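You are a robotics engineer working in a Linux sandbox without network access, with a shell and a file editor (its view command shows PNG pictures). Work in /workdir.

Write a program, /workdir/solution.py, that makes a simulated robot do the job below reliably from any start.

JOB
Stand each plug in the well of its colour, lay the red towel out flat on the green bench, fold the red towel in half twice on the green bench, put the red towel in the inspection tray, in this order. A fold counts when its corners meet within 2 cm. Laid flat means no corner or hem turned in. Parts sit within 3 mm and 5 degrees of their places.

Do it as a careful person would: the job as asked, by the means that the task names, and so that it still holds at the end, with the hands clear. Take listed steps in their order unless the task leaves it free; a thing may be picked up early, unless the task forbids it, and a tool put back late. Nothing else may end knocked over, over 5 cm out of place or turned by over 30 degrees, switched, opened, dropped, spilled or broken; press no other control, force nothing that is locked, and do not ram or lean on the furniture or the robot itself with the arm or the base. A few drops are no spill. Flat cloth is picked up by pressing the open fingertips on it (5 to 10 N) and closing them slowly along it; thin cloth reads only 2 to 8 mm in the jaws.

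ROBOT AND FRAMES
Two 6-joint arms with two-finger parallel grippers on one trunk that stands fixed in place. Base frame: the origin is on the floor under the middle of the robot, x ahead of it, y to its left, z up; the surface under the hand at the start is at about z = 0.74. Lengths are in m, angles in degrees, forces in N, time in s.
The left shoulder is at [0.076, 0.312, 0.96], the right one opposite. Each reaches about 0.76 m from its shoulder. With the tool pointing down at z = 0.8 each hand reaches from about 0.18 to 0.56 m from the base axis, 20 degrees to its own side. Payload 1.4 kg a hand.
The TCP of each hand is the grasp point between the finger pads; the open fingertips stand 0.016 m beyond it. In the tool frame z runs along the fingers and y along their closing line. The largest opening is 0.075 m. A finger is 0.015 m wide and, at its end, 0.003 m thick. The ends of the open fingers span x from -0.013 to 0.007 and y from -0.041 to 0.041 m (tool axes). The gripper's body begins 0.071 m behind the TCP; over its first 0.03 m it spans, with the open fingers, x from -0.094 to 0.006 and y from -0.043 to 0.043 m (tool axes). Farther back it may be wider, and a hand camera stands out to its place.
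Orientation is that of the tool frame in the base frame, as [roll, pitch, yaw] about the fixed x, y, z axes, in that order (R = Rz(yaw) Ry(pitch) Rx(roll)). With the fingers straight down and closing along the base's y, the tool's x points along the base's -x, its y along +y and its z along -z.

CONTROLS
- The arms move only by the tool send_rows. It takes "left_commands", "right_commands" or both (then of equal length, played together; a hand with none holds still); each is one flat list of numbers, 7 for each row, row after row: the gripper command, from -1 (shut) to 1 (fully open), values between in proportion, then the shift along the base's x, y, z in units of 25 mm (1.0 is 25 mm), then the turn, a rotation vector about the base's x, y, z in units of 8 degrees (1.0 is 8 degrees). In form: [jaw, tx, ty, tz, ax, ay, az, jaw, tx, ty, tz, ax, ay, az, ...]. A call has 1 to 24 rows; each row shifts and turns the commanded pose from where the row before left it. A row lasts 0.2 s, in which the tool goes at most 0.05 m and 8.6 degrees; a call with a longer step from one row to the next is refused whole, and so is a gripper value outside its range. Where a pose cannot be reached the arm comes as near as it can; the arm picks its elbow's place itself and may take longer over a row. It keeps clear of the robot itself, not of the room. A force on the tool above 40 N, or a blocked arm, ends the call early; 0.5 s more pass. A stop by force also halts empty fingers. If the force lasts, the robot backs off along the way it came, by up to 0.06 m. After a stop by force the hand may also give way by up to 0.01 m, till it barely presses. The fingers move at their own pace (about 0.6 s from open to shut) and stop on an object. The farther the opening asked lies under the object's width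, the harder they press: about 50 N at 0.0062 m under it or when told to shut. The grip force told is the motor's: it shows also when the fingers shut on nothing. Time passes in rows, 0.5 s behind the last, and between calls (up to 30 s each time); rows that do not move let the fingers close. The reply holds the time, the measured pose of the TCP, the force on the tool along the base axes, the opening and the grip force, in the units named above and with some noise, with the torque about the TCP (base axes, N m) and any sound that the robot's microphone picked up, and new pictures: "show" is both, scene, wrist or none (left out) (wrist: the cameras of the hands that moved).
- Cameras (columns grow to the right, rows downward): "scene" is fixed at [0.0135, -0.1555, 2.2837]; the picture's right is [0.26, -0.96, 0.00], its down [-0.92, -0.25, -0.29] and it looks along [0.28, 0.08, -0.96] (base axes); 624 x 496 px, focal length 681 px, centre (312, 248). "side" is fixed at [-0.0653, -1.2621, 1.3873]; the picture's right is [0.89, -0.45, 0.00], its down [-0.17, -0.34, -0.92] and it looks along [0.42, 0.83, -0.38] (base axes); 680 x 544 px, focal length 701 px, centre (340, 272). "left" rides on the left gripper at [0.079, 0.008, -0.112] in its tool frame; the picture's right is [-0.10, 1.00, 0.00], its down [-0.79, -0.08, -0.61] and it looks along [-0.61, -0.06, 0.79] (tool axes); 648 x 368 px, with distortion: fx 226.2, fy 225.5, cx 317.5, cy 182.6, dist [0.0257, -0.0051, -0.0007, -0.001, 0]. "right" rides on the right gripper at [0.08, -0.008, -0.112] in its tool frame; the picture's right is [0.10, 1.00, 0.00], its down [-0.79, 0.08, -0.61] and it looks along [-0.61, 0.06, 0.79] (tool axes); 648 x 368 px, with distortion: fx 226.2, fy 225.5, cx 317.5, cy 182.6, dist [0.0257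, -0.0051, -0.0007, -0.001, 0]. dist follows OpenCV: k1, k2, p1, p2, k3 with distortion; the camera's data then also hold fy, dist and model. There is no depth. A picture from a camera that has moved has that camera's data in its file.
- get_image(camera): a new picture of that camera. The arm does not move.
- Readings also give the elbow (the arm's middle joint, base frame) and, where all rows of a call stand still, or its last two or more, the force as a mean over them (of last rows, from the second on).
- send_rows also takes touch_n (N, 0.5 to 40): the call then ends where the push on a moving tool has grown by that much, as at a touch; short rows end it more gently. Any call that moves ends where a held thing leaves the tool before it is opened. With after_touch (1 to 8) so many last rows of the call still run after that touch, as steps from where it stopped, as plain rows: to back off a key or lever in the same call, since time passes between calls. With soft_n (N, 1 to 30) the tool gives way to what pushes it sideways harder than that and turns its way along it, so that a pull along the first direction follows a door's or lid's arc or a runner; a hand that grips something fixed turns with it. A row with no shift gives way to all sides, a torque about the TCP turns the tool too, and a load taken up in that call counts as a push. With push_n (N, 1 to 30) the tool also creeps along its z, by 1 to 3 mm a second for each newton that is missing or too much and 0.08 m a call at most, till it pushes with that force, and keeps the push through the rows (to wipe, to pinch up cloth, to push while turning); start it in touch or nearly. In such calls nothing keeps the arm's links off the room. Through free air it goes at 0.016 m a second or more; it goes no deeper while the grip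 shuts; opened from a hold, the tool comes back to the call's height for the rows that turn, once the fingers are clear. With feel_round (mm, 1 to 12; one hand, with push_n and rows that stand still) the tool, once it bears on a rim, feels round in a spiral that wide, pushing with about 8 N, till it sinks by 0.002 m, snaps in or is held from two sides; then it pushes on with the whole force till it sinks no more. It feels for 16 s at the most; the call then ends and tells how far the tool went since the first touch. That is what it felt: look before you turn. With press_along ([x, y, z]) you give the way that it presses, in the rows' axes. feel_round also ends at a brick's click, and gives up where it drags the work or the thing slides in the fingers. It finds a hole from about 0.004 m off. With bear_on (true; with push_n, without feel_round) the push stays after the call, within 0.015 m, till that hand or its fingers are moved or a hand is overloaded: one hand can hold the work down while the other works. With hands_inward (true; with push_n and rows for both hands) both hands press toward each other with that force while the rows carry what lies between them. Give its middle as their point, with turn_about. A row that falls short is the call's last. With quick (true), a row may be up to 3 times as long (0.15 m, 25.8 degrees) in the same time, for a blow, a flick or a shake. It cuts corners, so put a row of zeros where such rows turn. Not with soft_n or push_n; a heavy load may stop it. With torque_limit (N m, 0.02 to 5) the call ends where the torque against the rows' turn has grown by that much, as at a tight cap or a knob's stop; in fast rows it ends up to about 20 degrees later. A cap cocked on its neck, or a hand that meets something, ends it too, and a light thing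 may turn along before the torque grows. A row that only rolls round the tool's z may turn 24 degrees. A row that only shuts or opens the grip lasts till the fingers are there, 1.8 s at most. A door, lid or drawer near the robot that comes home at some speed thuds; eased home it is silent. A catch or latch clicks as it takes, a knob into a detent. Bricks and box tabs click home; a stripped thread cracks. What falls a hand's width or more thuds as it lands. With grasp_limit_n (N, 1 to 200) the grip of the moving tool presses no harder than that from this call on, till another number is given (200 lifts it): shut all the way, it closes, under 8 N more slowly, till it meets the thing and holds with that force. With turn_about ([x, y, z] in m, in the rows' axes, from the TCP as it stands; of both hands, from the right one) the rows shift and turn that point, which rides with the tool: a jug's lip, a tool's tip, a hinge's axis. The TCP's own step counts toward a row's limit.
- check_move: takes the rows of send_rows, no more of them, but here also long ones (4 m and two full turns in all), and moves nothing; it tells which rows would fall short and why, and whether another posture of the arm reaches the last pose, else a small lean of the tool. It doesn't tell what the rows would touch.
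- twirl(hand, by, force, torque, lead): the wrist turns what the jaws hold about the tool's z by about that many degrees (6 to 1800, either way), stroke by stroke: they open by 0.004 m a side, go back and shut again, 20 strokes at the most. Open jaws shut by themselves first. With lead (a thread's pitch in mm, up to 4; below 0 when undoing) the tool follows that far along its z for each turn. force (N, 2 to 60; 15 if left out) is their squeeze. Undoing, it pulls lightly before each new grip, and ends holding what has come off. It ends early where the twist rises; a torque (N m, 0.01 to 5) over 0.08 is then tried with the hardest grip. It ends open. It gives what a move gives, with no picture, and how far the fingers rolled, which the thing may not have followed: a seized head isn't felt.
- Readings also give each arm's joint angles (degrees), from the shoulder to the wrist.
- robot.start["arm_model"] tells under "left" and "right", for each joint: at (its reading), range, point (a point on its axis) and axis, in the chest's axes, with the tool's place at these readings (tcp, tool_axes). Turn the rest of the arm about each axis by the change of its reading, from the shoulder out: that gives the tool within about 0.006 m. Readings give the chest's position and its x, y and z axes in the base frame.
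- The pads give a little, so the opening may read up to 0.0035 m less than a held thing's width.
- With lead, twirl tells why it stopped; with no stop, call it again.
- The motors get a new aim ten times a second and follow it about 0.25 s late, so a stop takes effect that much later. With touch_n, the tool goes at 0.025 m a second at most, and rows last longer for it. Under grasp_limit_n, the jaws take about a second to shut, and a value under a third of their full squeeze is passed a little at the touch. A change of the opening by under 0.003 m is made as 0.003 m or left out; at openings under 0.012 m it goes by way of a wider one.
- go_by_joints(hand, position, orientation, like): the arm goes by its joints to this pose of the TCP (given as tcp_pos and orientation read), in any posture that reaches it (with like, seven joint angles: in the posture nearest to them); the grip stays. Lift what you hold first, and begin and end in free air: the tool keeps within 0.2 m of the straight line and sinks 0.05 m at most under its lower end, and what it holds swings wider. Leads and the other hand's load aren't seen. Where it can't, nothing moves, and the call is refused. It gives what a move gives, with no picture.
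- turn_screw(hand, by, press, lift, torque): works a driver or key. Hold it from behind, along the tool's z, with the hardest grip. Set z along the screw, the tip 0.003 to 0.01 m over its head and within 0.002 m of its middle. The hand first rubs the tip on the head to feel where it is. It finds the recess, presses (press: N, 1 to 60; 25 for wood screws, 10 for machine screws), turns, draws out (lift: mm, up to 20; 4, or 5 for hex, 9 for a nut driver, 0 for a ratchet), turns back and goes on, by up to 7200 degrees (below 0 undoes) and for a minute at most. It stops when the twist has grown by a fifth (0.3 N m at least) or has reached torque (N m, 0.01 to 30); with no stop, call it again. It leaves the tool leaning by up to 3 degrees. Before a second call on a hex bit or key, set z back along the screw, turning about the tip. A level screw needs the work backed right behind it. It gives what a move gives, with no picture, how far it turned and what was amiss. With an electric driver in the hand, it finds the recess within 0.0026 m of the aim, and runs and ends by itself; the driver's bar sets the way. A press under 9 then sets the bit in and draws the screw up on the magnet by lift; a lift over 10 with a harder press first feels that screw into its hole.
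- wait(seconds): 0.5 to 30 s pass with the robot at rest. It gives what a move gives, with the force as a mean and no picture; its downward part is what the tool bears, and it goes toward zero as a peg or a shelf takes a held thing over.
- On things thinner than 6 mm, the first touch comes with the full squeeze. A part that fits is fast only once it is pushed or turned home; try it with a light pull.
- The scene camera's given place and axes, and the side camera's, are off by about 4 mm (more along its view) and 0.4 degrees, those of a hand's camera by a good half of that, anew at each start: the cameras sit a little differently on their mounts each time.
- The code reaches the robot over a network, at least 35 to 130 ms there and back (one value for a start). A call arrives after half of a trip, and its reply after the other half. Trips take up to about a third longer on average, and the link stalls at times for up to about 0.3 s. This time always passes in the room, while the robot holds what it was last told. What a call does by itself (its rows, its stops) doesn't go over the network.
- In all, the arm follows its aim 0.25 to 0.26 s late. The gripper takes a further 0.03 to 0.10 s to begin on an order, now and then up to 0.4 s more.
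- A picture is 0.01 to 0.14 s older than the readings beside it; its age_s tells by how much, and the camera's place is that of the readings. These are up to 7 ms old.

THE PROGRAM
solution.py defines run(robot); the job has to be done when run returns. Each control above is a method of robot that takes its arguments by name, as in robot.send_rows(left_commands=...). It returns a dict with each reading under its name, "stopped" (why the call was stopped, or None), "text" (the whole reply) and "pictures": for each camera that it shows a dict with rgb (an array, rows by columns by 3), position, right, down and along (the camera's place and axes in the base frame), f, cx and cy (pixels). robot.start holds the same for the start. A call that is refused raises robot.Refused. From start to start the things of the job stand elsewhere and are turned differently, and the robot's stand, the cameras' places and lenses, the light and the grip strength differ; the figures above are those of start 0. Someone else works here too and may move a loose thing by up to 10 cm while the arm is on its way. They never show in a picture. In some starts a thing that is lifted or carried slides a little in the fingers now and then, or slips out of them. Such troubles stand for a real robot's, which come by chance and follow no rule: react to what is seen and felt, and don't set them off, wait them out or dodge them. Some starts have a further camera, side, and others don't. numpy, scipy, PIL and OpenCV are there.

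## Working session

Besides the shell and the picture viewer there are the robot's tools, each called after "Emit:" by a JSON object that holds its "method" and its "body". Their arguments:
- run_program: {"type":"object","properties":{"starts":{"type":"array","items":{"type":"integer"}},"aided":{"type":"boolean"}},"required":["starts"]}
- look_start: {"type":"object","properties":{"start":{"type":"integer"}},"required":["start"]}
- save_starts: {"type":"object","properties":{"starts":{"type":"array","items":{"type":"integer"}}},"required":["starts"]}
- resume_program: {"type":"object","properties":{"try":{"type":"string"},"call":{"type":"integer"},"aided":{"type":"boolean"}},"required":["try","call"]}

Start 0 reads:
clock: 0.0
left_tcp_pos: [0.2458, 0.4849, 0.9624]
left_orientation: [179.6, -0.1, -179.8]
left_force: [1.1, 0.6, 0.3]
left_torque: [0.0, -0.01, -0.02]
left_grip_width: 0.0749
left_grip_force: 0.1
left_joint angles: [-38.6, 4.9, 0.0, 103.4, 71.4, 90.4, -38.4]
left_elbow: [0.0931, 0.3272, 1.223]
right_tcp_pos: [0.317, -0.1061, 0.9632]
right_orientation: [179.4, 0.1, -179.8]
right_force: [-0.3, 0.4, -0.4]
right_torque: [0.01, -0.03, 0.03]
right_grip_width: 0.0749
right_grip_force: 0.1
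right_joint angles: [32.6, 18.6, 0.0, 86.7, 74.3, 89.6, 32.4]
right_elbow: [0.1481, -0.2441, 1.2099]
chest position: [0.0, 0.0, 0.9597]
chest axes: [[1.0, 0.0, 0.0], [0.0, 1.0, 0.0], [0.0, 0.0, 1.0]]
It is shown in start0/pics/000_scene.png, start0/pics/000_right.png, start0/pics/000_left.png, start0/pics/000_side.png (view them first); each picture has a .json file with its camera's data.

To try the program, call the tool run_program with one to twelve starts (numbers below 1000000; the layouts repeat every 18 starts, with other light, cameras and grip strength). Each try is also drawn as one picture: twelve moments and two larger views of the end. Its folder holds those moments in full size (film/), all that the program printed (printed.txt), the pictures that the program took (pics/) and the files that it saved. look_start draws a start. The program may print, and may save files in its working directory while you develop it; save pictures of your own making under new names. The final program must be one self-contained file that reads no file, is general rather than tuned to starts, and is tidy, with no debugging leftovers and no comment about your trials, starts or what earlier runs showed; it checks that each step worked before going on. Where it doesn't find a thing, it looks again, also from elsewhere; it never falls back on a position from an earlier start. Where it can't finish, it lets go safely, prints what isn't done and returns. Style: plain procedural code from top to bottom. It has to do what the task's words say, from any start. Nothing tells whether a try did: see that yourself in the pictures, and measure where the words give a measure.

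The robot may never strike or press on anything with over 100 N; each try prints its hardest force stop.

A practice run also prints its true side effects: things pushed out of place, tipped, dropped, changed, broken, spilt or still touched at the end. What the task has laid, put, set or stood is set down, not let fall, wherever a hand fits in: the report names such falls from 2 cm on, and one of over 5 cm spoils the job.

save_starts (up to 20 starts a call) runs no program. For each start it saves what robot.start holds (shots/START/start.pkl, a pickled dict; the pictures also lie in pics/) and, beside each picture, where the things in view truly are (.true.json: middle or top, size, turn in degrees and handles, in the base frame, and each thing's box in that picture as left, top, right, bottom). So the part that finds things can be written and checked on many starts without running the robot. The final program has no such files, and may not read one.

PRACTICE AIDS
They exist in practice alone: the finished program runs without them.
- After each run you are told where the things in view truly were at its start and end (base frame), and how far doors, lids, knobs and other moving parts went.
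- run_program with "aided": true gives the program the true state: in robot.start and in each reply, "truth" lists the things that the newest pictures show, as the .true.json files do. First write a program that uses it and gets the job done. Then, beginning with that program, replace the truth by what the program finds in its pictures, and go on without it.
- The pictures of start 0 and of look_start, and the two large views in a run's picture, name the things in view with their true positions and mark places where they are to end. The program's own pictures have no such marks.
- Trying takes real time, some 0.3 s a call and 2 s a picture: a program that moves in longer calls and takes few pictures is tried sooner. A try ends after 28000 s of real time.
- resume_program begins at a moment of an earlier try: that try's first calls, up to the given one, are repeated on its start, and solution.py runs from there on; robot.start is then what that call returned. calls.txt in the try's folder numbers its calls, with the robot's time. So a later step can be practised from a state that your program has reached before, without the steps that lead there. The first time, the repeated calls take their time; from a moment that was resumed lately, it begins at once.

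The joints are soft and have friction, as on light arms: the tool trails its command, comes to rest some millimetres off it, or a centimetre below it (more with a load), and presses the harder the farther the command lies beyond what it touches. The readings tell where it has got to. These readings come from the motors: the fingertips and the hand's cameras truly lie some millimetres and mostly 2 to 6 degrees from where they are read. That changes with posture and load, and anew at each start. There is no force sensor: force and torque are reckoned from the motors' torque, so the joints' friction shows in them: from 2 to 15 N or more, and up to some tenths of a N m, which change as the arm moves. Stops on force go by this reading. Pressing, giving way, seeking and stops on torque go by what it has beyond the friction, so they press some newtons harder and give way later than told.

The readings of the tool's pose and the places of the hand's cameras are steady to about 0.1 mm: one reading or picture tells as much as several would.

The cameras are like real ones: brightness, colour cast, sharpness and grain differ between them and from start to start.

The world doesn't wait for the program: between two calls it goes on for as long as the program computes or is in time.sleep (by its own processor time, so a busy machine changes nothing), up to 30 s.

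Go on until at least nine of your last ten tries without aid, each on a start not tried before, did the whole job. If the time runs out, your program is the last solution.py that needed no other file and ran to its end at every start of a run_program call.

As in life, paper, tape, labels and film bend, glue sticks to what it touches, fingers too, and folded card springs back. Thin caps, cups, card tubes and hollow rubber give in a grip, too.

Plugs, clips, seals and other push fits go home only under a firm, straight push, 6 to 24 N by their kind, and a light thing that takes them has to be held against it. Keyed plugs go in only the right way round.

```bash
cd /workdir && ls -laR . | head -50 && cat start0/pics/*.json && nproc && free -g && python3 -c "import numpy, scipy, cv2, PIL; print(numpy.__version__, scipy.__version__, cv2.__version__, PIL.__version__)"
```

```text
.:
total 16
drwxr-xr-x  4 agent agent 4096 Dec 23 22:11 .
drwxr-xr-x 22 root  root  4096 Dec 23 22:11 ..
drwxr-xr-x  2 agent agent 4096 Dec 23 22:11 pics
drwxr-xr-x  3 agent agent 4096 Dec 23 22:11 start0

./pics:
total 8
drwxr-xr-x 2 agent agent 4096 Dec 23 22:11 .
drwxr-xr-x 4 agent agent 4096 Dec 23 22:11 ..

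./start0:
total 12
drwxr-xr-x 3 agent agent 4096 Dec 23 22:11 .
drwxr-xr-x 4 agent agent 4096 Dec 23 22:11 ..
drwxr-xr-x 2 agent agent 4096 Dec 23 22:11 pics

./start0/pics:
total 1608
drwxr-xr-x 2 agent agent   4096 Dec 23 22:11 .
drwxr-xr-x 3 agent agent   4096 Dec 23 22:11 ..
-rw-r--r-- 1 agent agent    277 Jan  1  1970 000_left.json
-rw-r--r-- 1 agent agent 338493 Jan  1  1970 000_left.png
-rw-r--r-- 1 agent agent    277 Jan  1  1970 000_right.json
-rw-r--r-- 1 agent agent 320401 Jan  1  1970 000_right.png
-rw-r--r-- 1 agent agent    198 Jan  1  1970 000_scene.json
-rw-r--r-- 1 agent agent 485266 Jan  1  1970 000_scene.png
-rw-r--r-- 1 agent agent    198 Jan  1  1970 000_side.json
-rw-r--r-- 1 agent agent 469222 Jan  1  1970 000_side.png
{"position": [0.167, 0.4904, 1.0743], "right": [0.0942, 0.9955, 0.0066], "down": [0.7886, -0.0787, 0.6099], "along": [0.6076, -0.0522, -0.7925], "f": 226.2, "cx": 317.5, "cy": 182.6, "fy": 225.5, "dist": [0.0257, -0.0051, -0.0007, -0.001, 0], "model": "radial", "age_s": 0.038}{"position": [0.2374, -0.1158, 1.0755], "right": [-0.1005, 0.9949, 0.009], "down": [0.7856, 0.0737, 0.6142], "along": [0.6104, 0.0688, -0.7891], "f": 226.2, "cx": 317.5, "cy": 182.6, "fy": 225.5, "dist": [0.0257, -0.0051, -0.0007, -0.001, 0], "model": "radial", "age_s": 0.027}{"position": [0.0135, -0.1555, 2.2837], "right": [0.2626, -0.9649, 0.0], "down": [-0.9245, -0.2516, -0.2864], "along": [0.2763, 0.0752, -0.9581], "f": 681.4, "cx": 312.0, "cy": 248.0, "age_s": 0.07}{"position": [-0.0653, -1.2621, 1.3873], "right": [0.8931, -0.4499, 0.0], "down": [-0.1714, -0.3403, -0.9246], "along": [0.416, 0.8257, -0.381], "f": 701.4, "cx": 340.0, "cy": 272.0, "age_s": 0.078}2
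               total        used        free      shared  buff/cache   available
Mem:               3           0           3           0           0           3
Swap:              0           0           0
2.3.5 1.16.1 4.12.0 12.3.0
```

View /workdir/start0/pics/000_scene.png

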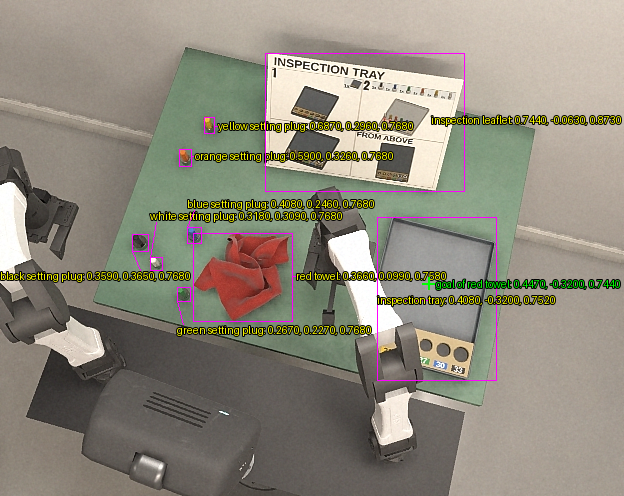

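View /workdir/start0/pics/000_right.png

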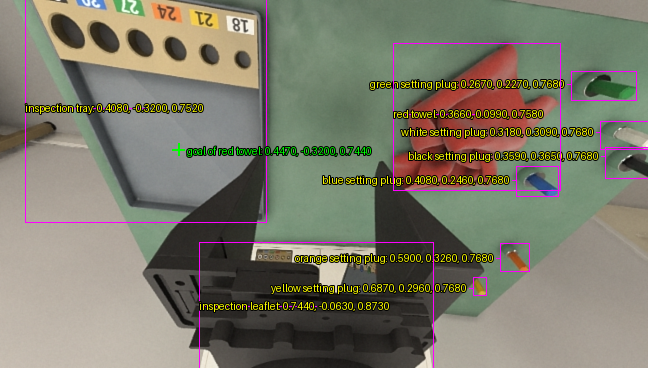

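View /workdir/start0/pics/000_left.png

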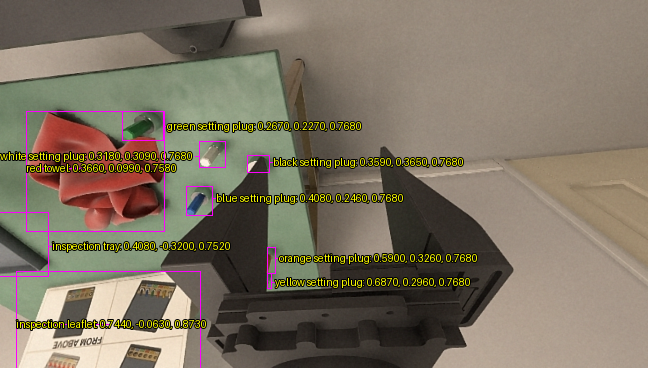

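View /workdir/start0/pics/000_side.png

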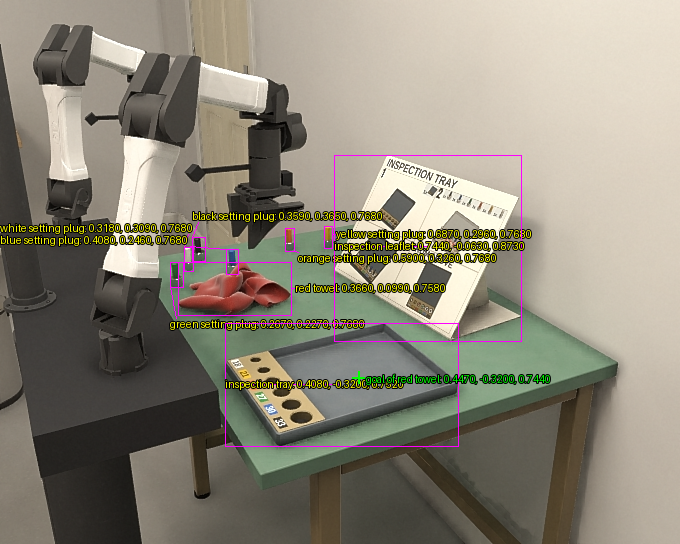

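Emit:
{"method": "save_starts", "body": {"starts": [0,1,2,3,4,5,6,7,8,9,10,11,12,13,14,15,16,17]}}

```text
shots/0: start.pkl, pics/000_scene.true.json, pics/000_right.true.json, pics/000_left.true.json, pics/000_side.true.json
shots/1: start.pkl, pics/000_scene.true.json, pics/000_right.true.json, pics/000_left.true.json, pics/000_side.true.json
shots/2: start.pkl, pics/000_scene.true.json, pics/000_right.true.json, pics/000_left.true.json, pics/000_side.true.json
shots/3: start.pkl, pics/000_scene.true.json, pics/000_right.true.json, pics/000_left.true.json, pics/000_side.true.json
shots/4: start.pkl, pics/000_scene.true.json, pics/000_right.true.json, pics/000_left.true.json, pics/000_side.true.json
shots/5: start.pkl, pics/000_scene.true.json, pics/000_right.true.json, pics/000_left.true.json, pics/000_side.true.json
shots/6: start.pkl, pics/000_scene.true.json, pics/000_right.true.json, pics/000_left.true.json, pics/000_side.true.json
shots/7: start.pkl, pics/000_scene.true.json, pics/000_right.true.json, pics/000_left.true.json, pics/000_side.true.json
shots/8: start.pkl, pics/000_scene.true.json, pics/000_right.true.json, pics/000_left.true.json, pics/000_side.true.json
shots/9: start.pkl, pics/000_scene.true.json, pics/000_right.true.json, pics/000_left.true.json, pics/000_side.true.json
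shots/10: start.pkl, pics/000_scene.true.json, pics/000_right.true.json, pics/000_left.true.json, pics/000_side.true.json
shots/11: start.pkl, pics/000_scene.true.json, pics/000_right.true.json, pics/000_left.true.json, pics/000_side.true.json
shots/12: start.pkl, pics/000_scene.true.json, pics/000_right.true.json, pics/000_left.true.json, pics/000_side.true.json
shots/13: start.pkl, pics/000_scene.true.json, pics/000_right.true.json, pics/000_left.true.json, pics/000_side.true.json
shots/14: start.pkl, pics/000_scene.true.json, pics/000_right.true.json, pics/000_left.true.json, pics/000_side.true.json
shots/15: start.pkl, pics/000_scene.true.json, pics/000_right.true.json, pics/000_left.true.json, pics/000_side.true.json
shots/16: start.pkl, pics/000_scene.true.json, pics/000_right.true.json, pics/000_left.true.json, pics/000_side.true.json
shots/17: start.pkl, pics/000_scene.true.json, pics/000_right.true.json, pics/000_left.true.json, pics/000_side.true.json
```

```bash
cd /workdir && ls -R shots/0 && cat shots/0/pics/000_scene.true.json && echo && python3 -c "
import pickle, pprint
d=pickle.load(open('shots/0/start.pkl','rb'))
for k,v in d.items():
    if k=='pictures':
        for c,p in v.items(): print(c,{kk:(vv.shape if hasattr(vv,'shape') and kk=='rgb' else vv) for kk,vv in p.items()})
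    else:
        print(k); pprint.pprint(v, width=160)
"
```

```text
shots/0:
pics
start.pkl

shots/0/pics:
000_left.json
000_left.png
000_left.true.json
000_right.json
000_right.png
000_right.true.json
000_scene.json
000_scene.png
000_scene.true.json
000_side.json
000_side.png
000_side.true.json
{"time_s": 0.0, "things": [{"name": "white setting plug", "centre": [0.318, 0.309, 0.768], "size": [0.018, 0.018, 0.056], "yaw": -30.0, "tilt": 0, "foot_top_z": [0.74, 0.796], "box": [150, 257, 162, 270]}, {"name": "yellow setting plug", "centre": [0.687, 0.296, 0.768], "size": [0.021, 0.021, 0.056], "yaw": -27.0, "tilt": 0, "foot_top_z": [0.74, 0.796], "box": [204, 117, 214, 133]}, {"name": "orange setting plug", "centre": [0.59, 0.326, 0.768], "size": [0.024, 0.024, 0.056], "yaw": -151.0, "tilt": 0, "foot_top_z": [0.74, 0.796], "box": [179, 149, 191, 166]}, {"name": "green setting plug", "centre": [0.267, 0.227, 0.768], "size": [0.027, 0.027, 0.056], "yaw": 3.0, "tilt": 0, "foot_top_z": [0.74, 0.796], "box": [177, 287, 190, 301]}, {"name": "blue setting plug", "centre": [0.408, 0.246, 0.768], "size": [0.03, 0.03, 0.056], "yaw": -118.0, "tilt": 0, "foot_top_z": [0.74, 0.796], "box": [187, 227, 201, 243]}, {"name": "black setting plug", "centre": [0.359, 0.365, 0.768], "size": [0.033, 0.032, 0.056], "yaw": 67.0, "tilt": 0, "foot_top_z": [0.74, 0.796], "box": [132, 234, 148, 251]}, {"name": "red towel", "centre": [0.366, 0.099, 0.758], "corners": [[0.237, 0.097, 0.751], [0.464, 0.021, 0.759], [0.439, 0.15, 0.758], [0.295, 0.215, 0.741]], "top_z": 0.804, "own_corners": [[0.391, 0.105, 0.741], [0.464, 0.021, 0.759], [0.309, 0.124, 0.751], [0.295, 0.215, 0.741]], "lies_open": 0.23, "box": [193, 233, 292, 321]}, {"name": "green bench", "top": [0.548, -0.03, 0.74], "size": [0.9, 0.68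], "yaw": -90.0}, {"name": "inspection tray", "top": [0.447, -0.32, 0.744], "size": [0.236, 0.238], "yaw": -90.0}, {"name": "inspection tray", "centre": [0.408, -0.32, 0.752], "size": [0.25, 0.33, 0.024], "yaw": -90.0, "tilt": 0, "foot_top_z": [0.74, 0.764], "box": [377, 217, 496, 380]}, {"name": "inspection leaflet", "centre": [0.744, -0.063, 0.873], "size": [0.42, 0.193, 0.265], "yaw": -84.0, "tilt": 0, "foot_top_z": [0.74, 1.005], "box": [265, 53, 464, 191]}]}
stopped
None
text
('clock: 0.0\n'
 'left_tcp_pos: [0.2458, 0.4849, 0.9624]\n'
 'left_orientation: [179.6, -0.1, -179.8]\n'
 'left_force: [1.1, 0.6, 0.3]\n'
 'left_torque: [0.0, -0.01, -0.02]\n'
 'left_grip_width: 0.0749\n'
 'left_grip_force: 0.1\n'
 'left_joint angles: [-38.6, 4.9, 0.0, 103.4, 71.4, 90.4, -38.4]\n'
 'left_elbow: [0.0931, 0.3272, 1.223]\n'
 'right_tcp_pos: [0.317, -0.1061, 0.9632]\n'
 'right_orientation: [179.4, 0.1, -179.8]\n'
 'right_force: [-0.3, 0.4, -0.4]\n'
 'right_torque: [0.01, -0.03, 0.03]\n'
 'right_grip_width: 0.0749\n'
 'right_grip_force: 0.1\n'
 'right_joint angles: [32.6, 18.6, 0.0, 86.7, 74.3, 89.6, 32.4]\n'
 'right_elbow: [0.1481, -0.2441, 1.2099]\n'
 'chest position: [0.0, 0.0, 0.9597]\n'
 'chest axes: [[1.0, 0.0, 0.0], [0.0, 1.0, 0.0], [0.0, 0.0, 1.0]]')
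clock
0.0
left_tcp_pos
[0.2458, 0.4849, 0.9624]
left_orientation
[179.6, -0.1, -179.8]
left_force
[1.1, 0.6, 0.3]
left_torque
[0.0, -0.01, -0.02]
left_grip_width
0.0749
left_grip_force
0.1
left_joint angles
[-38.6, 4.9, 0.0, 103.4, 71.4, 90.4, -38.4]
left_elbow
[0.0931, 0.3272, 1.223]
right_tcp_pos
[0.317, -0.1061, 0.9632]
right_orientation
[179.4, 0.1, -179.8]
right_force
[-0.3, 0.4, -0.4]
right_torque
[0.01, -0.03, 0.03]
right_grip_width
0.0749
right_grip_force
0.1
right_joint angles
[32.6, 18.6, 0.0, 86.7, 74.3, 89.6, 32.4]
right_elbow
[0.1481, -0.2441, 1.2099]
chest position
[0.0, 0.0, 0.9597]
chest axes
[[1.0, 0.0, 0.0], [0.0, 1.0, 0.0], [0.0, 0.0, 1.0]]
scene {'position': array([ 0.0135, -0.1555,  2.2837]), 'right': array([ 0.2626, -0.9649,  0.    ]), 'down': array([-0.9245, -0.2516, -0.2864]), 'along': array([ 0.2763,  0.0752, -0.9581]), 'f': 681.4, 'cx': 312.0, 'cy': 248.0, 'age_s': 0.07, 'rgb': (496, 624, 3)}
right {'position': array([ 0.2374, -0.1158,  1.0755]), 'right': array([-0.1005,  0.9949,  0.009 ]), 'down': array([0.7856, 0.0737, 0.6142]), 'along': array([ 0.6104,  0.0688, -0.7891]), 'f': 226.2, 'cx': 317.5, 'cy': 182.6, 'fy': 225.5, 'dist': array([ 0.0257, -0.0051, -0.0007, -0.001 ,  0.    ]), 'model': 'radial', 'age_s': 0.027, 'rgb': (368, 648, 3)}
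left {'position': array([0.167 , 0.4904, 1.0743]), 'right': array([0.0942, 0.9955, 0.0066]), 'down': array([ 0.7886, -0.0787,  0.6099]), 'along': array([ 0.6076, -0.0522, -0.7925]), 'f': 226.2, 'cx': 317.5, 'cy': 182.6, 'fy': 225.5, 'dist': array([ 0.0257, -0.0051, -0.0007, -0.001 ,  0.    ]), 'model': 'radial', 'age_s': 0.038, 'rgb': (368, 648, 3)}
side {'position': array([-0.0653, -1.2621,  1.3873]), 'right': array([ 0.8931, -0.4499,  0.    ]), 'down': array([-0.1714, -0.3403, -0.9246]), 'along': array([ 0.416 ,  0.8257, -0.381 ]), 'f': 701.4, 'cx': 340.0, 'cy': 272.0, 'age_s': 0.078, 'rgb': (544, 680, 3)}
arm_model
{'left': {'at': [-38.62, 4.92, 0.0, 103.45, 71.42, 90.4, -38.44],
          'axis': [[0.0, 0.0, -1.0],
                   [-0.6242, 0.7813, 0.0],
                   [0.0, 0.0, 0.0],
                   [-0.6242, 0.7813, 0.0],
                   [-0.6242, 0.7813, 0.0],
                   [0.7813, 0.6242, 0.0037],
                   [0.0014, -0.0078, 1.0]],
          'point': [[0.06, 0.3, -0.0409],
                    [0.0756, 0.3125, 0.0],
                    [0.0756, 0.3125, 0.0],
                    [0.0933, 0.3266, 0.263],
                    [0.2898, 0.4835, 0.2428],
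                    [0.3208, 0.5084, 0.1689],
                    [0.2899, 0.484, 0.1335]],
          'range': [[-148.0, 173.0], [-88.0, 118.0], [0.0, 0.0], [2.0, 175.0], [-88.0, 88.0], [2.0, 178.0], [-118.0, 118.0]],
          'slides': [False, False, False, False, False, False, False],
          'tcp': [0.2457, 0.4849, 0.0025],
          'tool_axes': [[-1.0, -0.0031, 0.0014], [-0.0031, 1.0, 0.0078], [-0.0014, 0.0078, -1.0]]},
 'right': {'at': [32.59, 18.56, 0.0, 86.71, 74.29, 89.59, 32.44],
           'axis': [[0.0, 0.0, 1.0],
                    [-0.5386, 0.8425, 0.0],
                    [0.0, 0.0, 0.0],
                    [-0.5386, 0.8425, 0.0],
                    [-0.5386, 0.8425, 0.0],
                    [-0.8425, -0.5386, -0.0076],
                    [0.0025, 0.0101, -0.9999]],
           'point': [[0.06, -0.3, -0.0409],
                     [0.0768, -0.2892, 0.0],
                     [0.0768, -0.2892, 0.0],
                     [0.1476, -0.244, 0.2503],
                     [0.3601, -0.1081, 0.2436],
                     [0.3938, -0.0866, 0.1699],
                     [0.3607, -0.1075, 0.1343]],
           'range': [[-148.0, 173.0], [-88.0, 118.0], [0.0, 0.0], [2.0, 175.0], [-88.0, 88.0], [2.0, 178.0], [-118.0, 118.0]],
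           'slides': [False, False, False, False, False, False, False],
           'tcp': [0.317, -0.1063, 0.0032],
           'tool_axes': [[-1.0, -0.0027, -0.0026], [-0.0027, 0.9999, 0.0101], [0.0025, 0.0101, -0.9999]]}}
```

```bash
cd /workdir && mkdir -p dev && python3 -c "
import pickle, json, numpy as np, cv2
ims=[]
for s in range(18):
    d=pickle.load(open(f'shots/{s}/start.pkl','rb'))
    p=d['pictures']['scene']
    im=cv2.cvtColor(p['rgb'],cv2.COLOR_RGB2BGR)
    print(s, im.shape, p['position'], p['along'], p['f'], list(d['pictures']), d['left_tcp_pos'], d['right_tcp_pos'], d['chest position'], d['pictures']['left']['rgb'].shape, d['pictures']['left']['f'])
    t=json.load(open(f'shots/{s}/pics/000_scene.true.json'))
    for th in t['things']:
        print('    ',th['name'],th.get('centre'),th.get('top'),th.get('size'),th.get('yaw'),th.get('lies_open'), th.get('top_z',''))
    im=cv2.resize(im,(624,496))
    cv2.putText(im,str(s),(10,30),0,1,(0,0,255),2)
    ims.append(im)
for k in range(3):
    cv2.imwrite(f'dev/scenes{k}.png',np.vstack([np.hstack(ims[k*6:k*6+3]),np.hstack(ims[k*6+3:k*6+6])]))
"
```

```text
0 (496, 624, 3) [ 0.0135 -0.1555  2.2837] [ 0.2763  0.0752 -0.9581] 681.4 ['scene', 'right', 'left', 'side'] [0.2458, 0.4849, 0.9624] [0.317, -0.1061, 0.9632] [0.0, 0.0, 0.9597] (368, 648, 3) 226.2
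     white setting plug [0.318, 0.309, 0.768] None [0.018, 0.018, 0.056] -30.0 None 
     yellow setting plug [0.687, 0.296, 0.768] None [0.021, 0.021, 0.056] -27.0 None 
     orange setting plug [0.59, 0.326, 0.768] None [0.024, 0.024, 0.056] -151.0 None 
     green setting plug [0.267, 0.227, 0.768] None [0.027, 0.027, 0.056] 3.0 None 
     blue setting plug [0.408, 0.246, 0.768] None [0.03, 0.03, 0.056] -118.0 None 
     black setting plug [0.359, 0.365, 0.768] None [0.033, 0.032, 0.056] 67.0 None 
     red towel [0.366, 0.099, 0.758] None None None 0.23 0.804
     green bench None [0.548, -0.03, 0.74] [0.9, 0.68] -90.0 None 
     inspection tray None [0.447, -0.32, 0.744] [0.236, 0.238] -90.0 None 
     inspection tray [0.408, -0.32, 0.752] None [0.25, 0.33, 0.024] -90.0 None 
     inspection leaflet [0.744, -0.063, 0.873] None [0.42, 0.193, 0.265] -84.0 None 
1 (496, 624, 3) [ 0.6414 -0.0989  2.0243] [-0.1718  0.0588 -0.9834] 403.2 ['scene', 'right', 'left', 'side'] [0.2436, 0.4841, 0.9626] [0.3242, -0.0858, 0.963] [0.0, 0.0002, 0.9599] (368, 648, 3) 226.2
     white setting plug [0.23, 0.391, 0.768] None [0.018, 0.018, 0.056] 150.0 None 
     yellow setting plug [0.64, 0.278, 0.768] None [0.021, 0.021, 0.056] -84.0 None 
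     orange setting plug [0.283, 0.259, 0.768] None [0.024, 0.024, 0.056] 3.0 None 
     green setting plug [0.556, 0.181, 0.768] None [0.027, 0.027, 0.056] 161.0 None 
     blue setting plug [0.724, 0.249, 0.768] None [0.03, 0.03, 0.056] 119.0 None 
     black setting plug [0.336, 0.363, 0.768] None [0.033, 0.032, 0.056] 127.0 None 
     red towel [0.327, 0.046, 0.756] None None None 0.27 0.804
     green bench None [0.548, -0.03, 0.74] [0.9, 0.68] -90.0 None 
     inspection tray None [0.447, -0.32, 0.744] [0.236, 0.238] -90.0 None 
     inspection tray [0.408, -0.32, 0.752] None [0.25, 0.33, 0.024] -90.0 None 
     inspection leaflet [0.738, -0.096, 0.873] None [0.42, 0.193, 0.265] -80.0 None 
2 (496, 624, 3) [ 0.1392 -0.1827  1.9287] [ 0.273   0.1243 -0.954 ] 479.5 ['scene', 'right', 'left', 'side'] [0.279, 0.4402, 0.9633] [0.3264, -0.2243, 0.9625] [-0.0001, -0.0001, 0.9599] (368, 648, 3) 226.2
     white setting plug [0.621, 0.112, 0.768] None [0.018, 0.018, 0.056] 6.0 None 
     yellow setting plug [0.265, 0.163, 0.768] None [0.021, 0.021, 0.056] -144.0 None 
     orange setting plug [0.527, 0.217, 0.768] None [0.024, 0.024, 0.056] 103.0 None 
     green setting plug [0.441, 0.154, 0.768] None [0.027, 0.027, 0.056] -73.0 None 
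     blue setting plug [0.66, 0.29, 0.768] None [0.03, 0.03, 0.056] -126.0 None 
     black setting plug [0.409, 0.214, 0.768] None [0.033, 0.032, 0.056] -71.0 None 
     red towel [0.349, 0.006, 0.758] None None None 0.24 0.812
     green bench None [0.548, -0.13, 0.74] [0.9, 0.68] -90.0 None 
     inspection tray None [0.447, -0.42, 0.744] [0.236, 0.238] -90.0 None 
     inspection tray [0.408, -0.42, 0.752] None [0.25, 0.33, 0.024] -90.0 None 
     inspection leaflet [0.704, -0.142, 0.873] None [0.42, 0.193, 0.265] -92.0 None 
3 (496, 624, 3) [ 0.3763 -0.1754  2.027 ] [ 0.0482  0.1579 -0.9863] 534.1 ['scene', 'right', 'left', 'side'] [0.2403, 0.4901, 0.9636] [0.3183, -0.0996, 0.9631] [0.0001, -0.0, 0.9599] (368, 648, 3) 226.2
     white setting plug [0.521, 0.341, 0.768] None [0.018, 0.018, 0.056] -173.0 None 
     yellow setting plug [0.506, 0.204, 0.768] None [0.021, 0.021, 0.056] 120.0 None 
     orange setting plug [0.663, 0.331, 0.768] None [0.024, 0.024, 0.056] -129.0 None 
     green setting plug [0.578, 0.323, 0.768] None [0.027, 0.027, 0.056] 19.0 None 
     blue setting plug [0.259, 0.362, 0.768] None [0.03, 0.03, 0.056] -56.0 None 
     black setting plug [0.38, 0.373, 0.768] None [0.033, 0.032, 0.056] 158.0 None 
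     red towel [0.358, 0.045, 0.76] None None None 0.19 0.803
     green bench None [0.548, -0.03, 0.74] [0.9, 0.68] -90.0 None 
     inspection tray None [0.447, -0.32, 0.744] [0.236, 0.238] -90.0 None 
     inspection tray [0.408, -0.32, 0.752] None [0.25, 0.33, 0.024] -90.0 None 
     inspection leaflet [0.699, 0.008, 0.873] None [0.42, 0.193, 0.265] -88.0 None 
4 (496, 624, 3) [ 0.1722 -0.136   1.956 ] [ 0.2689  0.0825 -0.9596] 477.6 ['scene', 'right', 'left', 'side'] [0.2903, 0.4155, 1.006] [0.3081, -0.2473, 1.0226] [0.0001, -0.0001, 0.9598] (368, 648, 3) 226.2
     white setting plug [0.525, 0.079, 0.768] None [0.018, 0.018, 0.056] 179.0 None 
     yellow setting plug [0.493, 0.199, 0.768] None [0.021, 0.021, 0.056] 60.0 None 
     orange setting plug [0.728, 0.174, 0.768] None [0.024, 0.024, 0.056] 74.0 None 
     green setting plug [0.587, 0.031, 0.768] None [0.027, 0.027, 0.056] -170.0 None 
     blue setting plug [0.695, 0.104, 0.768] None [0.03, 0.03, 0.056] -94.0 None 
     black setting plug [0.344, 0.108, 0.768] None [0.033, 0.032, 0.056] -169.0 None 
     red towel [0.451, -0.1, 0.758] None None None 0.26 0.81
     green bench None [0.598, -0.18, 0.74] [0.9, 0.68] -90.0 None 
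     inspection tray None [0.497, -0.47, 0.744] [0.236, 0.238] -90.0 None 
     inspection tray [0.458, -0.47, 0.752] None [0.25, 0.33, 0.024] -90.0 None 
5 (496, 624, 3) [ 0.2083 -0.1396  2.0091] [ 0.2085  0.0726 -0.9753] 481.1 ['scene', 'right', 'left', 'side'] [0.2883, 0.4194, 0.9603] [0.3144, -0.2391, 1.0121] [-0.0002, 0.0001, 0.9599] (368, 648, 3) 226.2
     white setting plug [0.359, 0.187, 0.768] None [0.018, 0.018, 0.056] -33.0 None 
     yellow setting plug [0.316, 0.2, 0.768] None [0.021, 0.021, 0.056] -112.0 None 
     orange setting plug [0.542, 0.149, 0.768] None [0.024, 0.024, 0.056] 27.0 None 
     green setting plug [0.463, 0.13, 0.768] None [0.027, 0.027, 0.056] -95.0 None 
     blue setting plug [0.477, 0.247, 0.768] None [0.03, 0.03, 0.056] -91.0 None 
     black setting plug [0.356, 0.131, 0.768] None [0.033, 0.032, 0.056] -125.0 None 
     red towel [0.462, -0.087, 0.76] None None None 0.21 0.81
     green bench None [0.598, -0.18, 0.74] [0.9, 0.68] -90.0 None 
     inspection tray None [0.497, -0.47, 0.744] [0.236, 0.238] -90.0 None 
     inspection tray [0.458, -0.47, 0.752] None [0.25, 0.33, 0.024] -90.0 None 
6 (496, 624, 3) [ 0.1101 -0.2842  1.9182] [ 0.2766  0.1984 -0.9403] 482.2 ['scene', 'right', 'left', 'side'] [0.2647, 0.4605, 1.0112] [0.3102, -0.1235, 0.9986] [0.0, -0.0, 0.96] (368, 648, 3) 226.2
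     white setting plug [0.675, 0.288, 0.768] None [0.018, 0.018, 0.056] 141.0 None 
     yellow setting plug [0.437, 0.335, 0.768] None [0.021, 0.021, 0.056] -81.0 None 
     orange setting plug [0.41, 0.199, 0.768] None [0.024, 0.024, 0.056] 144.0 None 
     green setting plug [0.507, 0.178, 0.768] None [0.027, 0.027, 0.056] -54.0 None 
     blue setting plug [0.511, 0.254, 0.768] None [0.03, 0.03, 0.056] 129.0 None 
     black setting plug [0.321, 0.242, 0.768] None [0.033, 0.032, 0.056] -107.0 None 
     red towel [0.301, 0.063, 0.758] None None None 0.23 0.806
     green bench None [0.498, -0.08, 0.74] [0.9, 0.68] -90.0 None 
     inspection tray None [0.397, -0.37, 0.744] [0.236, 0.238] -90.0 None 
     inspection tray [0.358, -0.37, 0.752] None [0.25, 0.33, 0.024] -90.0 None 
     inspection leaflet [0.692, -0.062, 0.873] None [0.42, 0.193, 0.265] -81.0 None 
7 (496, 624, 3) [ 0.6232 -0.2059  1.9116] [-0.0779  0.1932 -0.9781] 442.7 ['scene', 'right', 'left', 'side'] [0.2882, 0.3184, 1.0132] [0.2722, -0.0176, 0.9633] [-0.0001, -0.0, 0.9602] (368, 648, 3) 226.2
     white setting plug [0.707, 0.467, 0.768] None [0.018, 0.018, 0.056] -52.0 None 
     yellow setting plug [0.333, 0.413, 0.768] None [0.021, 0.021, 0.056] 90.0 None 
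     orange setting plug [0.522, 0.375, 0.768] None [0.024, 0.024, 0.056] -20.0 None 
     green setting plug [0.414, 0.453, 0.768] None [0.027, 0.027, 0.056] 10.0 None 
     blue setting plug [0.6, 0.386, 0.768] None [0.03, 0.03, 0.056] -123.0 None 
     black setting plug [0.306, 0.336, 0.768] None [0.033, 0.032, 0.056] 174.0 None 
     red towel [0.467, 0.256, 0.761] None None None 0.21 0.817
     green bench None [0.598, 0.12, 0.74] [0.9, 0.68] -90.0 None 
     inspection tray None [0.497, -0.17, 0.744] [0.236, 0.238] -90.0 None 
     inspection tray [0.458, -0.17, 0.752] None [0.25, 0.33, 0.024] -90.0 None 
8 (496, 624, 3) [0.1208 0.0318 1.9352] [ 0.3117  0.0076 -0.9502] 562.6 ['scene', 'right', 'left', 'side'] [0.2615, 0.4616, 0.9613] [0.2534, -0.1013, 1.0096] [-0.0001, 0.0, 0.96] (368, 648, 3) 226.2
     white setting plug [0.403, 0.33, 0.768] None [0.018, 0.018, 0.056] 75.0 None 
     yellow setting plug [0.625, 0.302, 0.768] None [0.021, 0.021, 0.056] 171.0 None 
     orange setting plug [0.577, 0.373, 0.768] None [0.024, 0.024, 0.056] 108.0 None 
     green setting plug [0.695, 0.293, 0.768] None [0.027, 0.027, 0.056] -113.0 None 
     blue setting plug [0.55, 0.084, 0.768] None [0.03, 0.03, 0.056] 148.0 None 
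     black setting plug [0.281, 0.305, 0.768] None [0.033, 0.032, 0.056] -84.0 None 
     red towel [0.456, 0.0, 0.759] None None None 0.22 0.805
     green bench None [0.598, -0.08, 0.74] [0.9, 0.68] -90.0 None 
     inspection tray None [0.497, -0.37, 0.744] [0.236, 0.238] -90.0 None 
     inspection tray [0.458, -0.37, 0.752] None [0.25, 0.33, 0.024] -90.0 None 
9 (496, 624, 3) [ 0.4433 -0.036   1.9627] [ 0.1029  0.0903 -0.9906] 410.7 ['scene', 'right', 'left', 'side'] [0.2383, 0.4911, 0.9625] [0.268, -0.0563, 0.9628] [0.0001, 0.0, 0.96] (368, 648, 3) 226.2
     white setting plug [0.594, 0.304, 0.768] None [0.018, 0.018, 0.056] -74.0 None 
     yellow setting plug [0.523, 0.214, 0.768] None [0.021, 0.021, 0.056] 48.0 None 
     orange setting plug [0.318, 0.245, 0.768] None [0.024, 0.024, 0.056] 145.0 None 
     green setting plug [0.429, 0.241, 0.768] None [0.027, 0.027, 0.056] -25.0 None 
     blue setting plug [0.576, 0.196, 0.768] None [0.03, 0.03, 0.056] 146.0 None 
     black setting plug [0.38, 0.466, 0.768] None [0.033, 0.032, 0.056] -142.0 None 
     red towel [0.446, 0.096, 0.758] None None None 0.27 0.806
     green bench None [0.598, 0.02, 0.74] [0.9, 0.68] -90.0 None 
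     inspection tray None [0.497, -0.27, 0.744] [0.236, 0.238] -90.0 None 
     inspection tray [0.458, -0.27, 0.752] None [0.25, 0.33, 0.024] -90.0 None 
10 (496, 624, 3) [ 0.1122 -0.1849  1.9406] [ 0.3333  0.2024 -0.9208] 521.3 ['scene', 'right', 'left', 'side'] [0.2301, 0.494, 0.9631] [0.3193, -0.0982, 0.9632] [-0.0001, -0.0, 0.9599] (368, 648, 3) 226.2
     white setting plug [0.574, 0.347, 0.768] None [0.018, 0.018, 0.056] -68.0 None 
     yellow setting plug [0.419, 0.424, 0.768] None [0.021, 0.021, 0.056] 82.0 None 
     orange setting plug [0.477, 0.212, 0.768] None [0.024, 0.024, 0.056] 174.0 None 
     green setting plug [0.651, 0.379, 0.768] None [0.027, 0.027, 0.056] 84.0 None 
     blue setting plug [0.293, 0.341, 0.768] None [0.03, 0.03, 0.056] -39.0 None 
     black setting plug [0.426, 0.375, 0.768] None [0.033, 0.032, 0.056] -24.0 None 
     red towel [0.476, 0.158, 0.761] None None None 0.24 0.811
     green bench None [0.598, 0.02, 0.74] [0.9, 0.68] -90.0 None 
     inspection tray None [0.497, -0.27, 0.744] [0.236, 0.238] -90.0 None 
     inspection tray [0.458, -0.27, 0.752] None [0.25, 0.33, 0.024] -90.0 None 
11 (496, 624, 3) [-0.0073  0.1259  2.2421] [ 0.3558 -0.0612 -0.9326] 681.4 ['scene', 'right', 'left', 'side'] [0.2428, 0.4811, 0.9621] [0.2668, -0.0622, 1.0024] [-0.0, 0.0001, 0.96] (368, 648, 3) 226.2
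     white setting plug [0.432, 0.257, 0.768] None [0.018, 0.018, 0.056] -109.0 None 
     yellow setting plug [0.654, 0.299, 0.768] None [0.021, 0.021, 0.056] -28.0 None 
     orange setting plug [0.495, 0.306, 0.768] None [0.024, 0.024, 0.056] 30.0 None 
     green setting plug [0.309, 0.129, 0.768] None [0.027, 0.027, 0.056] -99.0 None 
     blue setting plug [0.409, 0.4, 0.768] None [0.03, 0.03, 0.056] 115.0 None 
     black setting plug [0.497, 0.198, 0.768] None [0.033, 0.032, 0.056] 17.0 None 
     red towel [0.41, 0.078, 0.757] None None None 0.25 0.803
     green bench None [0.598, -0.03, 0.74] [0.9, 0.68] -90.0 None 
     inspection tray None [0.497, -0.32, 0.744] [0.236, 0.238] -90.0 None 
     inspection tray [0.458, -0.32, 0.752] None [0.25, 0.33, 0.024] -90.0 None 
12 (496, 624, 3) [ 0.1548 -0.2018  1.9752] [ 0.3137  0.1057 -0.9436] 599.3 ['scene', 'right', 'left', 'side'] [0.2597, 0.4683, 0.9635] [0.3053, -0.134, 0.9629] [0.0, 0.0001, 0.9601] (368, 648, 3) 226.2
     white setting plug [0.325, 0.283, 0.768] None [0.018, 0.018, 0.056] 27.0 None 
     yellow setting plug [0.533, 0.31, 0.768] None [0.021, 0.021, 0.056] 163.0 None 
     orange setting plug [0.417, 0.279, 0.768] None [0.024, 0.024, 0.056] 159.0 None 
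     green setting plug [0.455, 0.207, 0.768] None [0.027, 0.027, 0.056] -61.0 None 
     blue setting plug [0.681, 0.32, 0.768] None [0.03, 0.03, 0.056] 149.0 None 
     black setting plug [0.411, 0.138, 0.768] None [0.033, 0.032, 0.056] -64.0 None 
     red towel [0.436, 0.061, 0.759] None None None 0.28 0.806
     green bench None [0.598, -0.08, 0.74] [0.9, 0.68] -90.0 None 
     inspection tray None [0.497, -0.37, 0.744] [0.236, 0.238] -90.0 None 
     inspection tray [0.458, -0.37, 0.752] None [0.25, 0.33, 0.024] -90.0 None 
13 (496, 624, 3) [ 0.0024 -0.1177  2.2494] [ 0.3183  0.1027 -0.9424] 675.5 ['scene', 'right', 'left', 'side'] [0.245, 0.4789, 0.9631] [0.2658, -0.0677, 1.0108] [0.0, 0.0002, 0.9601] (368, 648, 3) 226.2
     white setting plug [0.705, 0.332, 0.768] None [0.018, 0.018, 0.056] -172.0 None 
     yellow setting plug [0.364, 0.211, 0.768] None [0.021, 0.021, 0.056] 100.0 None 
     orange setting plug [0.442, 0.265, 0.768] None [0.024, 0.024, 0.056] 32.0 None 
     green setting plug [0.302, 0.299, 0.768] None [0.027, 0.027, 0.056] -173.0 None 
     blue setting plug [0.515, 0.287, 0.768] None [0.03, 0.03, 0.056] 118.0 None 
     black setting plug [0.45, 0.349, 0.768] None [0.033, 0.032, 0.056] 36.0 None 
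     red towel [0.35, 0.074, 0.758] None None None 0.25 0.807
     green bench None [0.548, -0.03, 0.74] [0.9, 0.68] -90.0 None 
     inspection tray None [0.447, -0.32, 0.744] [0.236, 0.238] -90.0 None 
     inspection tray [0.408, -0.32, 0.752] None [0.25, 0.33, 0.024] -90.0 None 
14 (496, 624, 3) [ 0.024  -0.0943  2.1987] [ 0.3336  0.1502 -0.9307] 681.4 ['scene', 'right', 'left', 'side'] [0.1966, 0.6291, 0.9634] [0.2731, 0.0204, 0.9633] [-0.0, -0.0001, 0.9601] (368, 648, 3) 226.2
     white setting plug [0.573, 0.45, 0.768] None [0.018, 0.018, 0.056] -61.0 None 
     yellow setting plug [0.393, 0.391, 0.768] None [0.021, 0.021, 0.056] 35.0 None 
     orange setting plug [0.748, 0.447, 0.768] None [0.024, 0.024, 0.056] -49.0 None 
     green setting plug [0.485, 0.511, 0.768] None [0.027, 0.027, 0.056] 53.0 None 
     blue setting plug [0.414, 0.507, 0.768] None [0.03, 0.03, 0.056] -133.0 None 
     black setting plug [0.387, 0.579, 0.768] None [0.033, 0.032, 0.056] -151.0 None 
     red towel [0.317, 0.253, 0.76] None None None 0.23 0.814
     green bench None [0.548, 0.17, 0.74] [0.9, 0.68] -90.0 None 
     inspection tray None [0.447, -0.12, 0.744] [0.236, 0.238] -90.0 None 
     inspection tray [0.408, -0.12, 0.752] None [0.25, 0.33, 0.024] -90.0 None 
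15 (496, 624, 3) [-3.0000e-04 -1.7750e-01  2.0159e+00] [ 0.3245 -0.0741 -0.943 ] 455.2 ['scene', 'right', 'left', 'side'] [0.3142, 0.3471, 0.9601] [0.3194, -0.4058, 0.9626] [0.0001, -0.0, 0.96] (368, 648, 3) 226.2
     white setting plug [0.61, -0.308, 0.768] None [0.018, 0.018, 0.056] 146.0 None 
     yellow setting plug [0.744, -0.255, 0.768] None [0.021, 0.021, 0.056] 78.0 None 
     orange setting plug [0.508, -0.019, 0.768] None [0.024, 0.024, 0.056] 116.0 None 
     green setting plug [0.542, -0.05, 0.768] None [0.027, 0.027, 0.056] 147.0 None 
     blue setting plug [0.547, -0.313, 0.768] None [0.03, 0.03, 0.056] 140.0 None 
     black setting plug [0.58, -0.095, 0.768] None [0.033, 0.032, 0.056] -126.0 None 
     red towel [0.349, -0.272, 0.759] None None None 0.24 0.808
     green bench None [0.437, -0.479, 0.74] [0.9, 0.68] -135.0 None 
     inspection tray None [0.161, -0.613, 0.744] [0.236, 0.238] -135.0 None 
     inspection tray [0.133, -0.585, 0.752] None [0.25, 0.33, 0.024] -135.0 None 
     inspection leaflet [0.669, -0.57, 0.873] None [0.42, 0.193, 0.265] -141.0 None 
16 (496, 624, 3) [0.7113 0.3019 1.9325] [-0.1444 -0.3144 -0.9382] 518.2 ['scene', 'right', 'left', 'side'] [0.2694, 0.4493, 0.9621] [0.3108, -0.1217, 0.9976] [0.0001, -0.0001, 0.9599] (368, 648, 3) 226.2
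     white setting plug [0.443, 0.177, 0.768] None [0.018, 0.018, 0.056] -118.0 None 
     yellow setting plug [0.634, 0.343, 0.768] None [0.021, 0.021, 0.056] -143.0 None 
     orange setting plug [0.294, 0.206, 0.768] None [0.024, 0.024, 0.056] -150.0 None 
     green setting plug [0.492, 0.247, 0.768] None [0.027, 0.027, 0.056] -11.0 None 
     blue setting plug [0.591, 0.116, 0.768] None [0.03, 0.03, 0.056] -19.0 None 
     black setting plug [0.396, 0.15, 0.768] None [0.033, 0.032, 0.056] -9.0 None 
     red towel [0.476, 0.046, 0.761] None None None 0.19 0.812
     green bench None [0.598, -0.08, 0.74] [0.9, 0.68] -90.0 None 
     inspection tray None [0.497, -0.37, 0.744] [0.236, 0.238] -90.0 None 
     inspection tray [0.458, -0.37, 0.752] None [0.25, 0.33, 0.024] -90.0 None 
17 (496, 624, 3) [ 0.2115 -0.1114  1.9533] [ 0.253   0.0817 -0.964 ] 484.6 ['scene', 'right', 'left', 'side'] [0.2741, 0.4402, 0.9623] [0.3501, -0.1855, 0.963] [0.0001, 0.0001, 0.9601] (368, 648, 3) 226.2
     white setting plug [0.47, 0.254, 0.768] None [0.018, 0.018, 0.056] -156.0 None 
     yellow setting plug [0.366, 0.202, 0.768] None [0.021, 0.021, 0.056] -70.0 None 
     orange setting plug [0.634, 0.201, 0.768] None [0.024, 0.024, 0.056] 170.0 None 
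     green setting plug [0.484, 0.191, 0.768] None [0.027, 0.027, 0.056] -59.0 None 
     blue setting plug [0.682, 0.169, 0.768] None [0.03, 0.03, 0.056] -165.0 None 
     black setting plug [0.388, 0.126, 0.768] None [0.033, 0.032, 0.056] 45.0 None 
     red towel [0.426, -0.046, 0.761] None None None 0.2 0.815
     green bench None [0.648, -0.13, 0.74] [0.9, 0.68] -90.0 None 
     inspection tray None [0.547, -0.42, 0.744] [0.236, 0.238] -90.0 None 
     inspection tray [0.508, -0.42, 0.752] None [0.25, 0.33, 0.024] -90.0 None 
```

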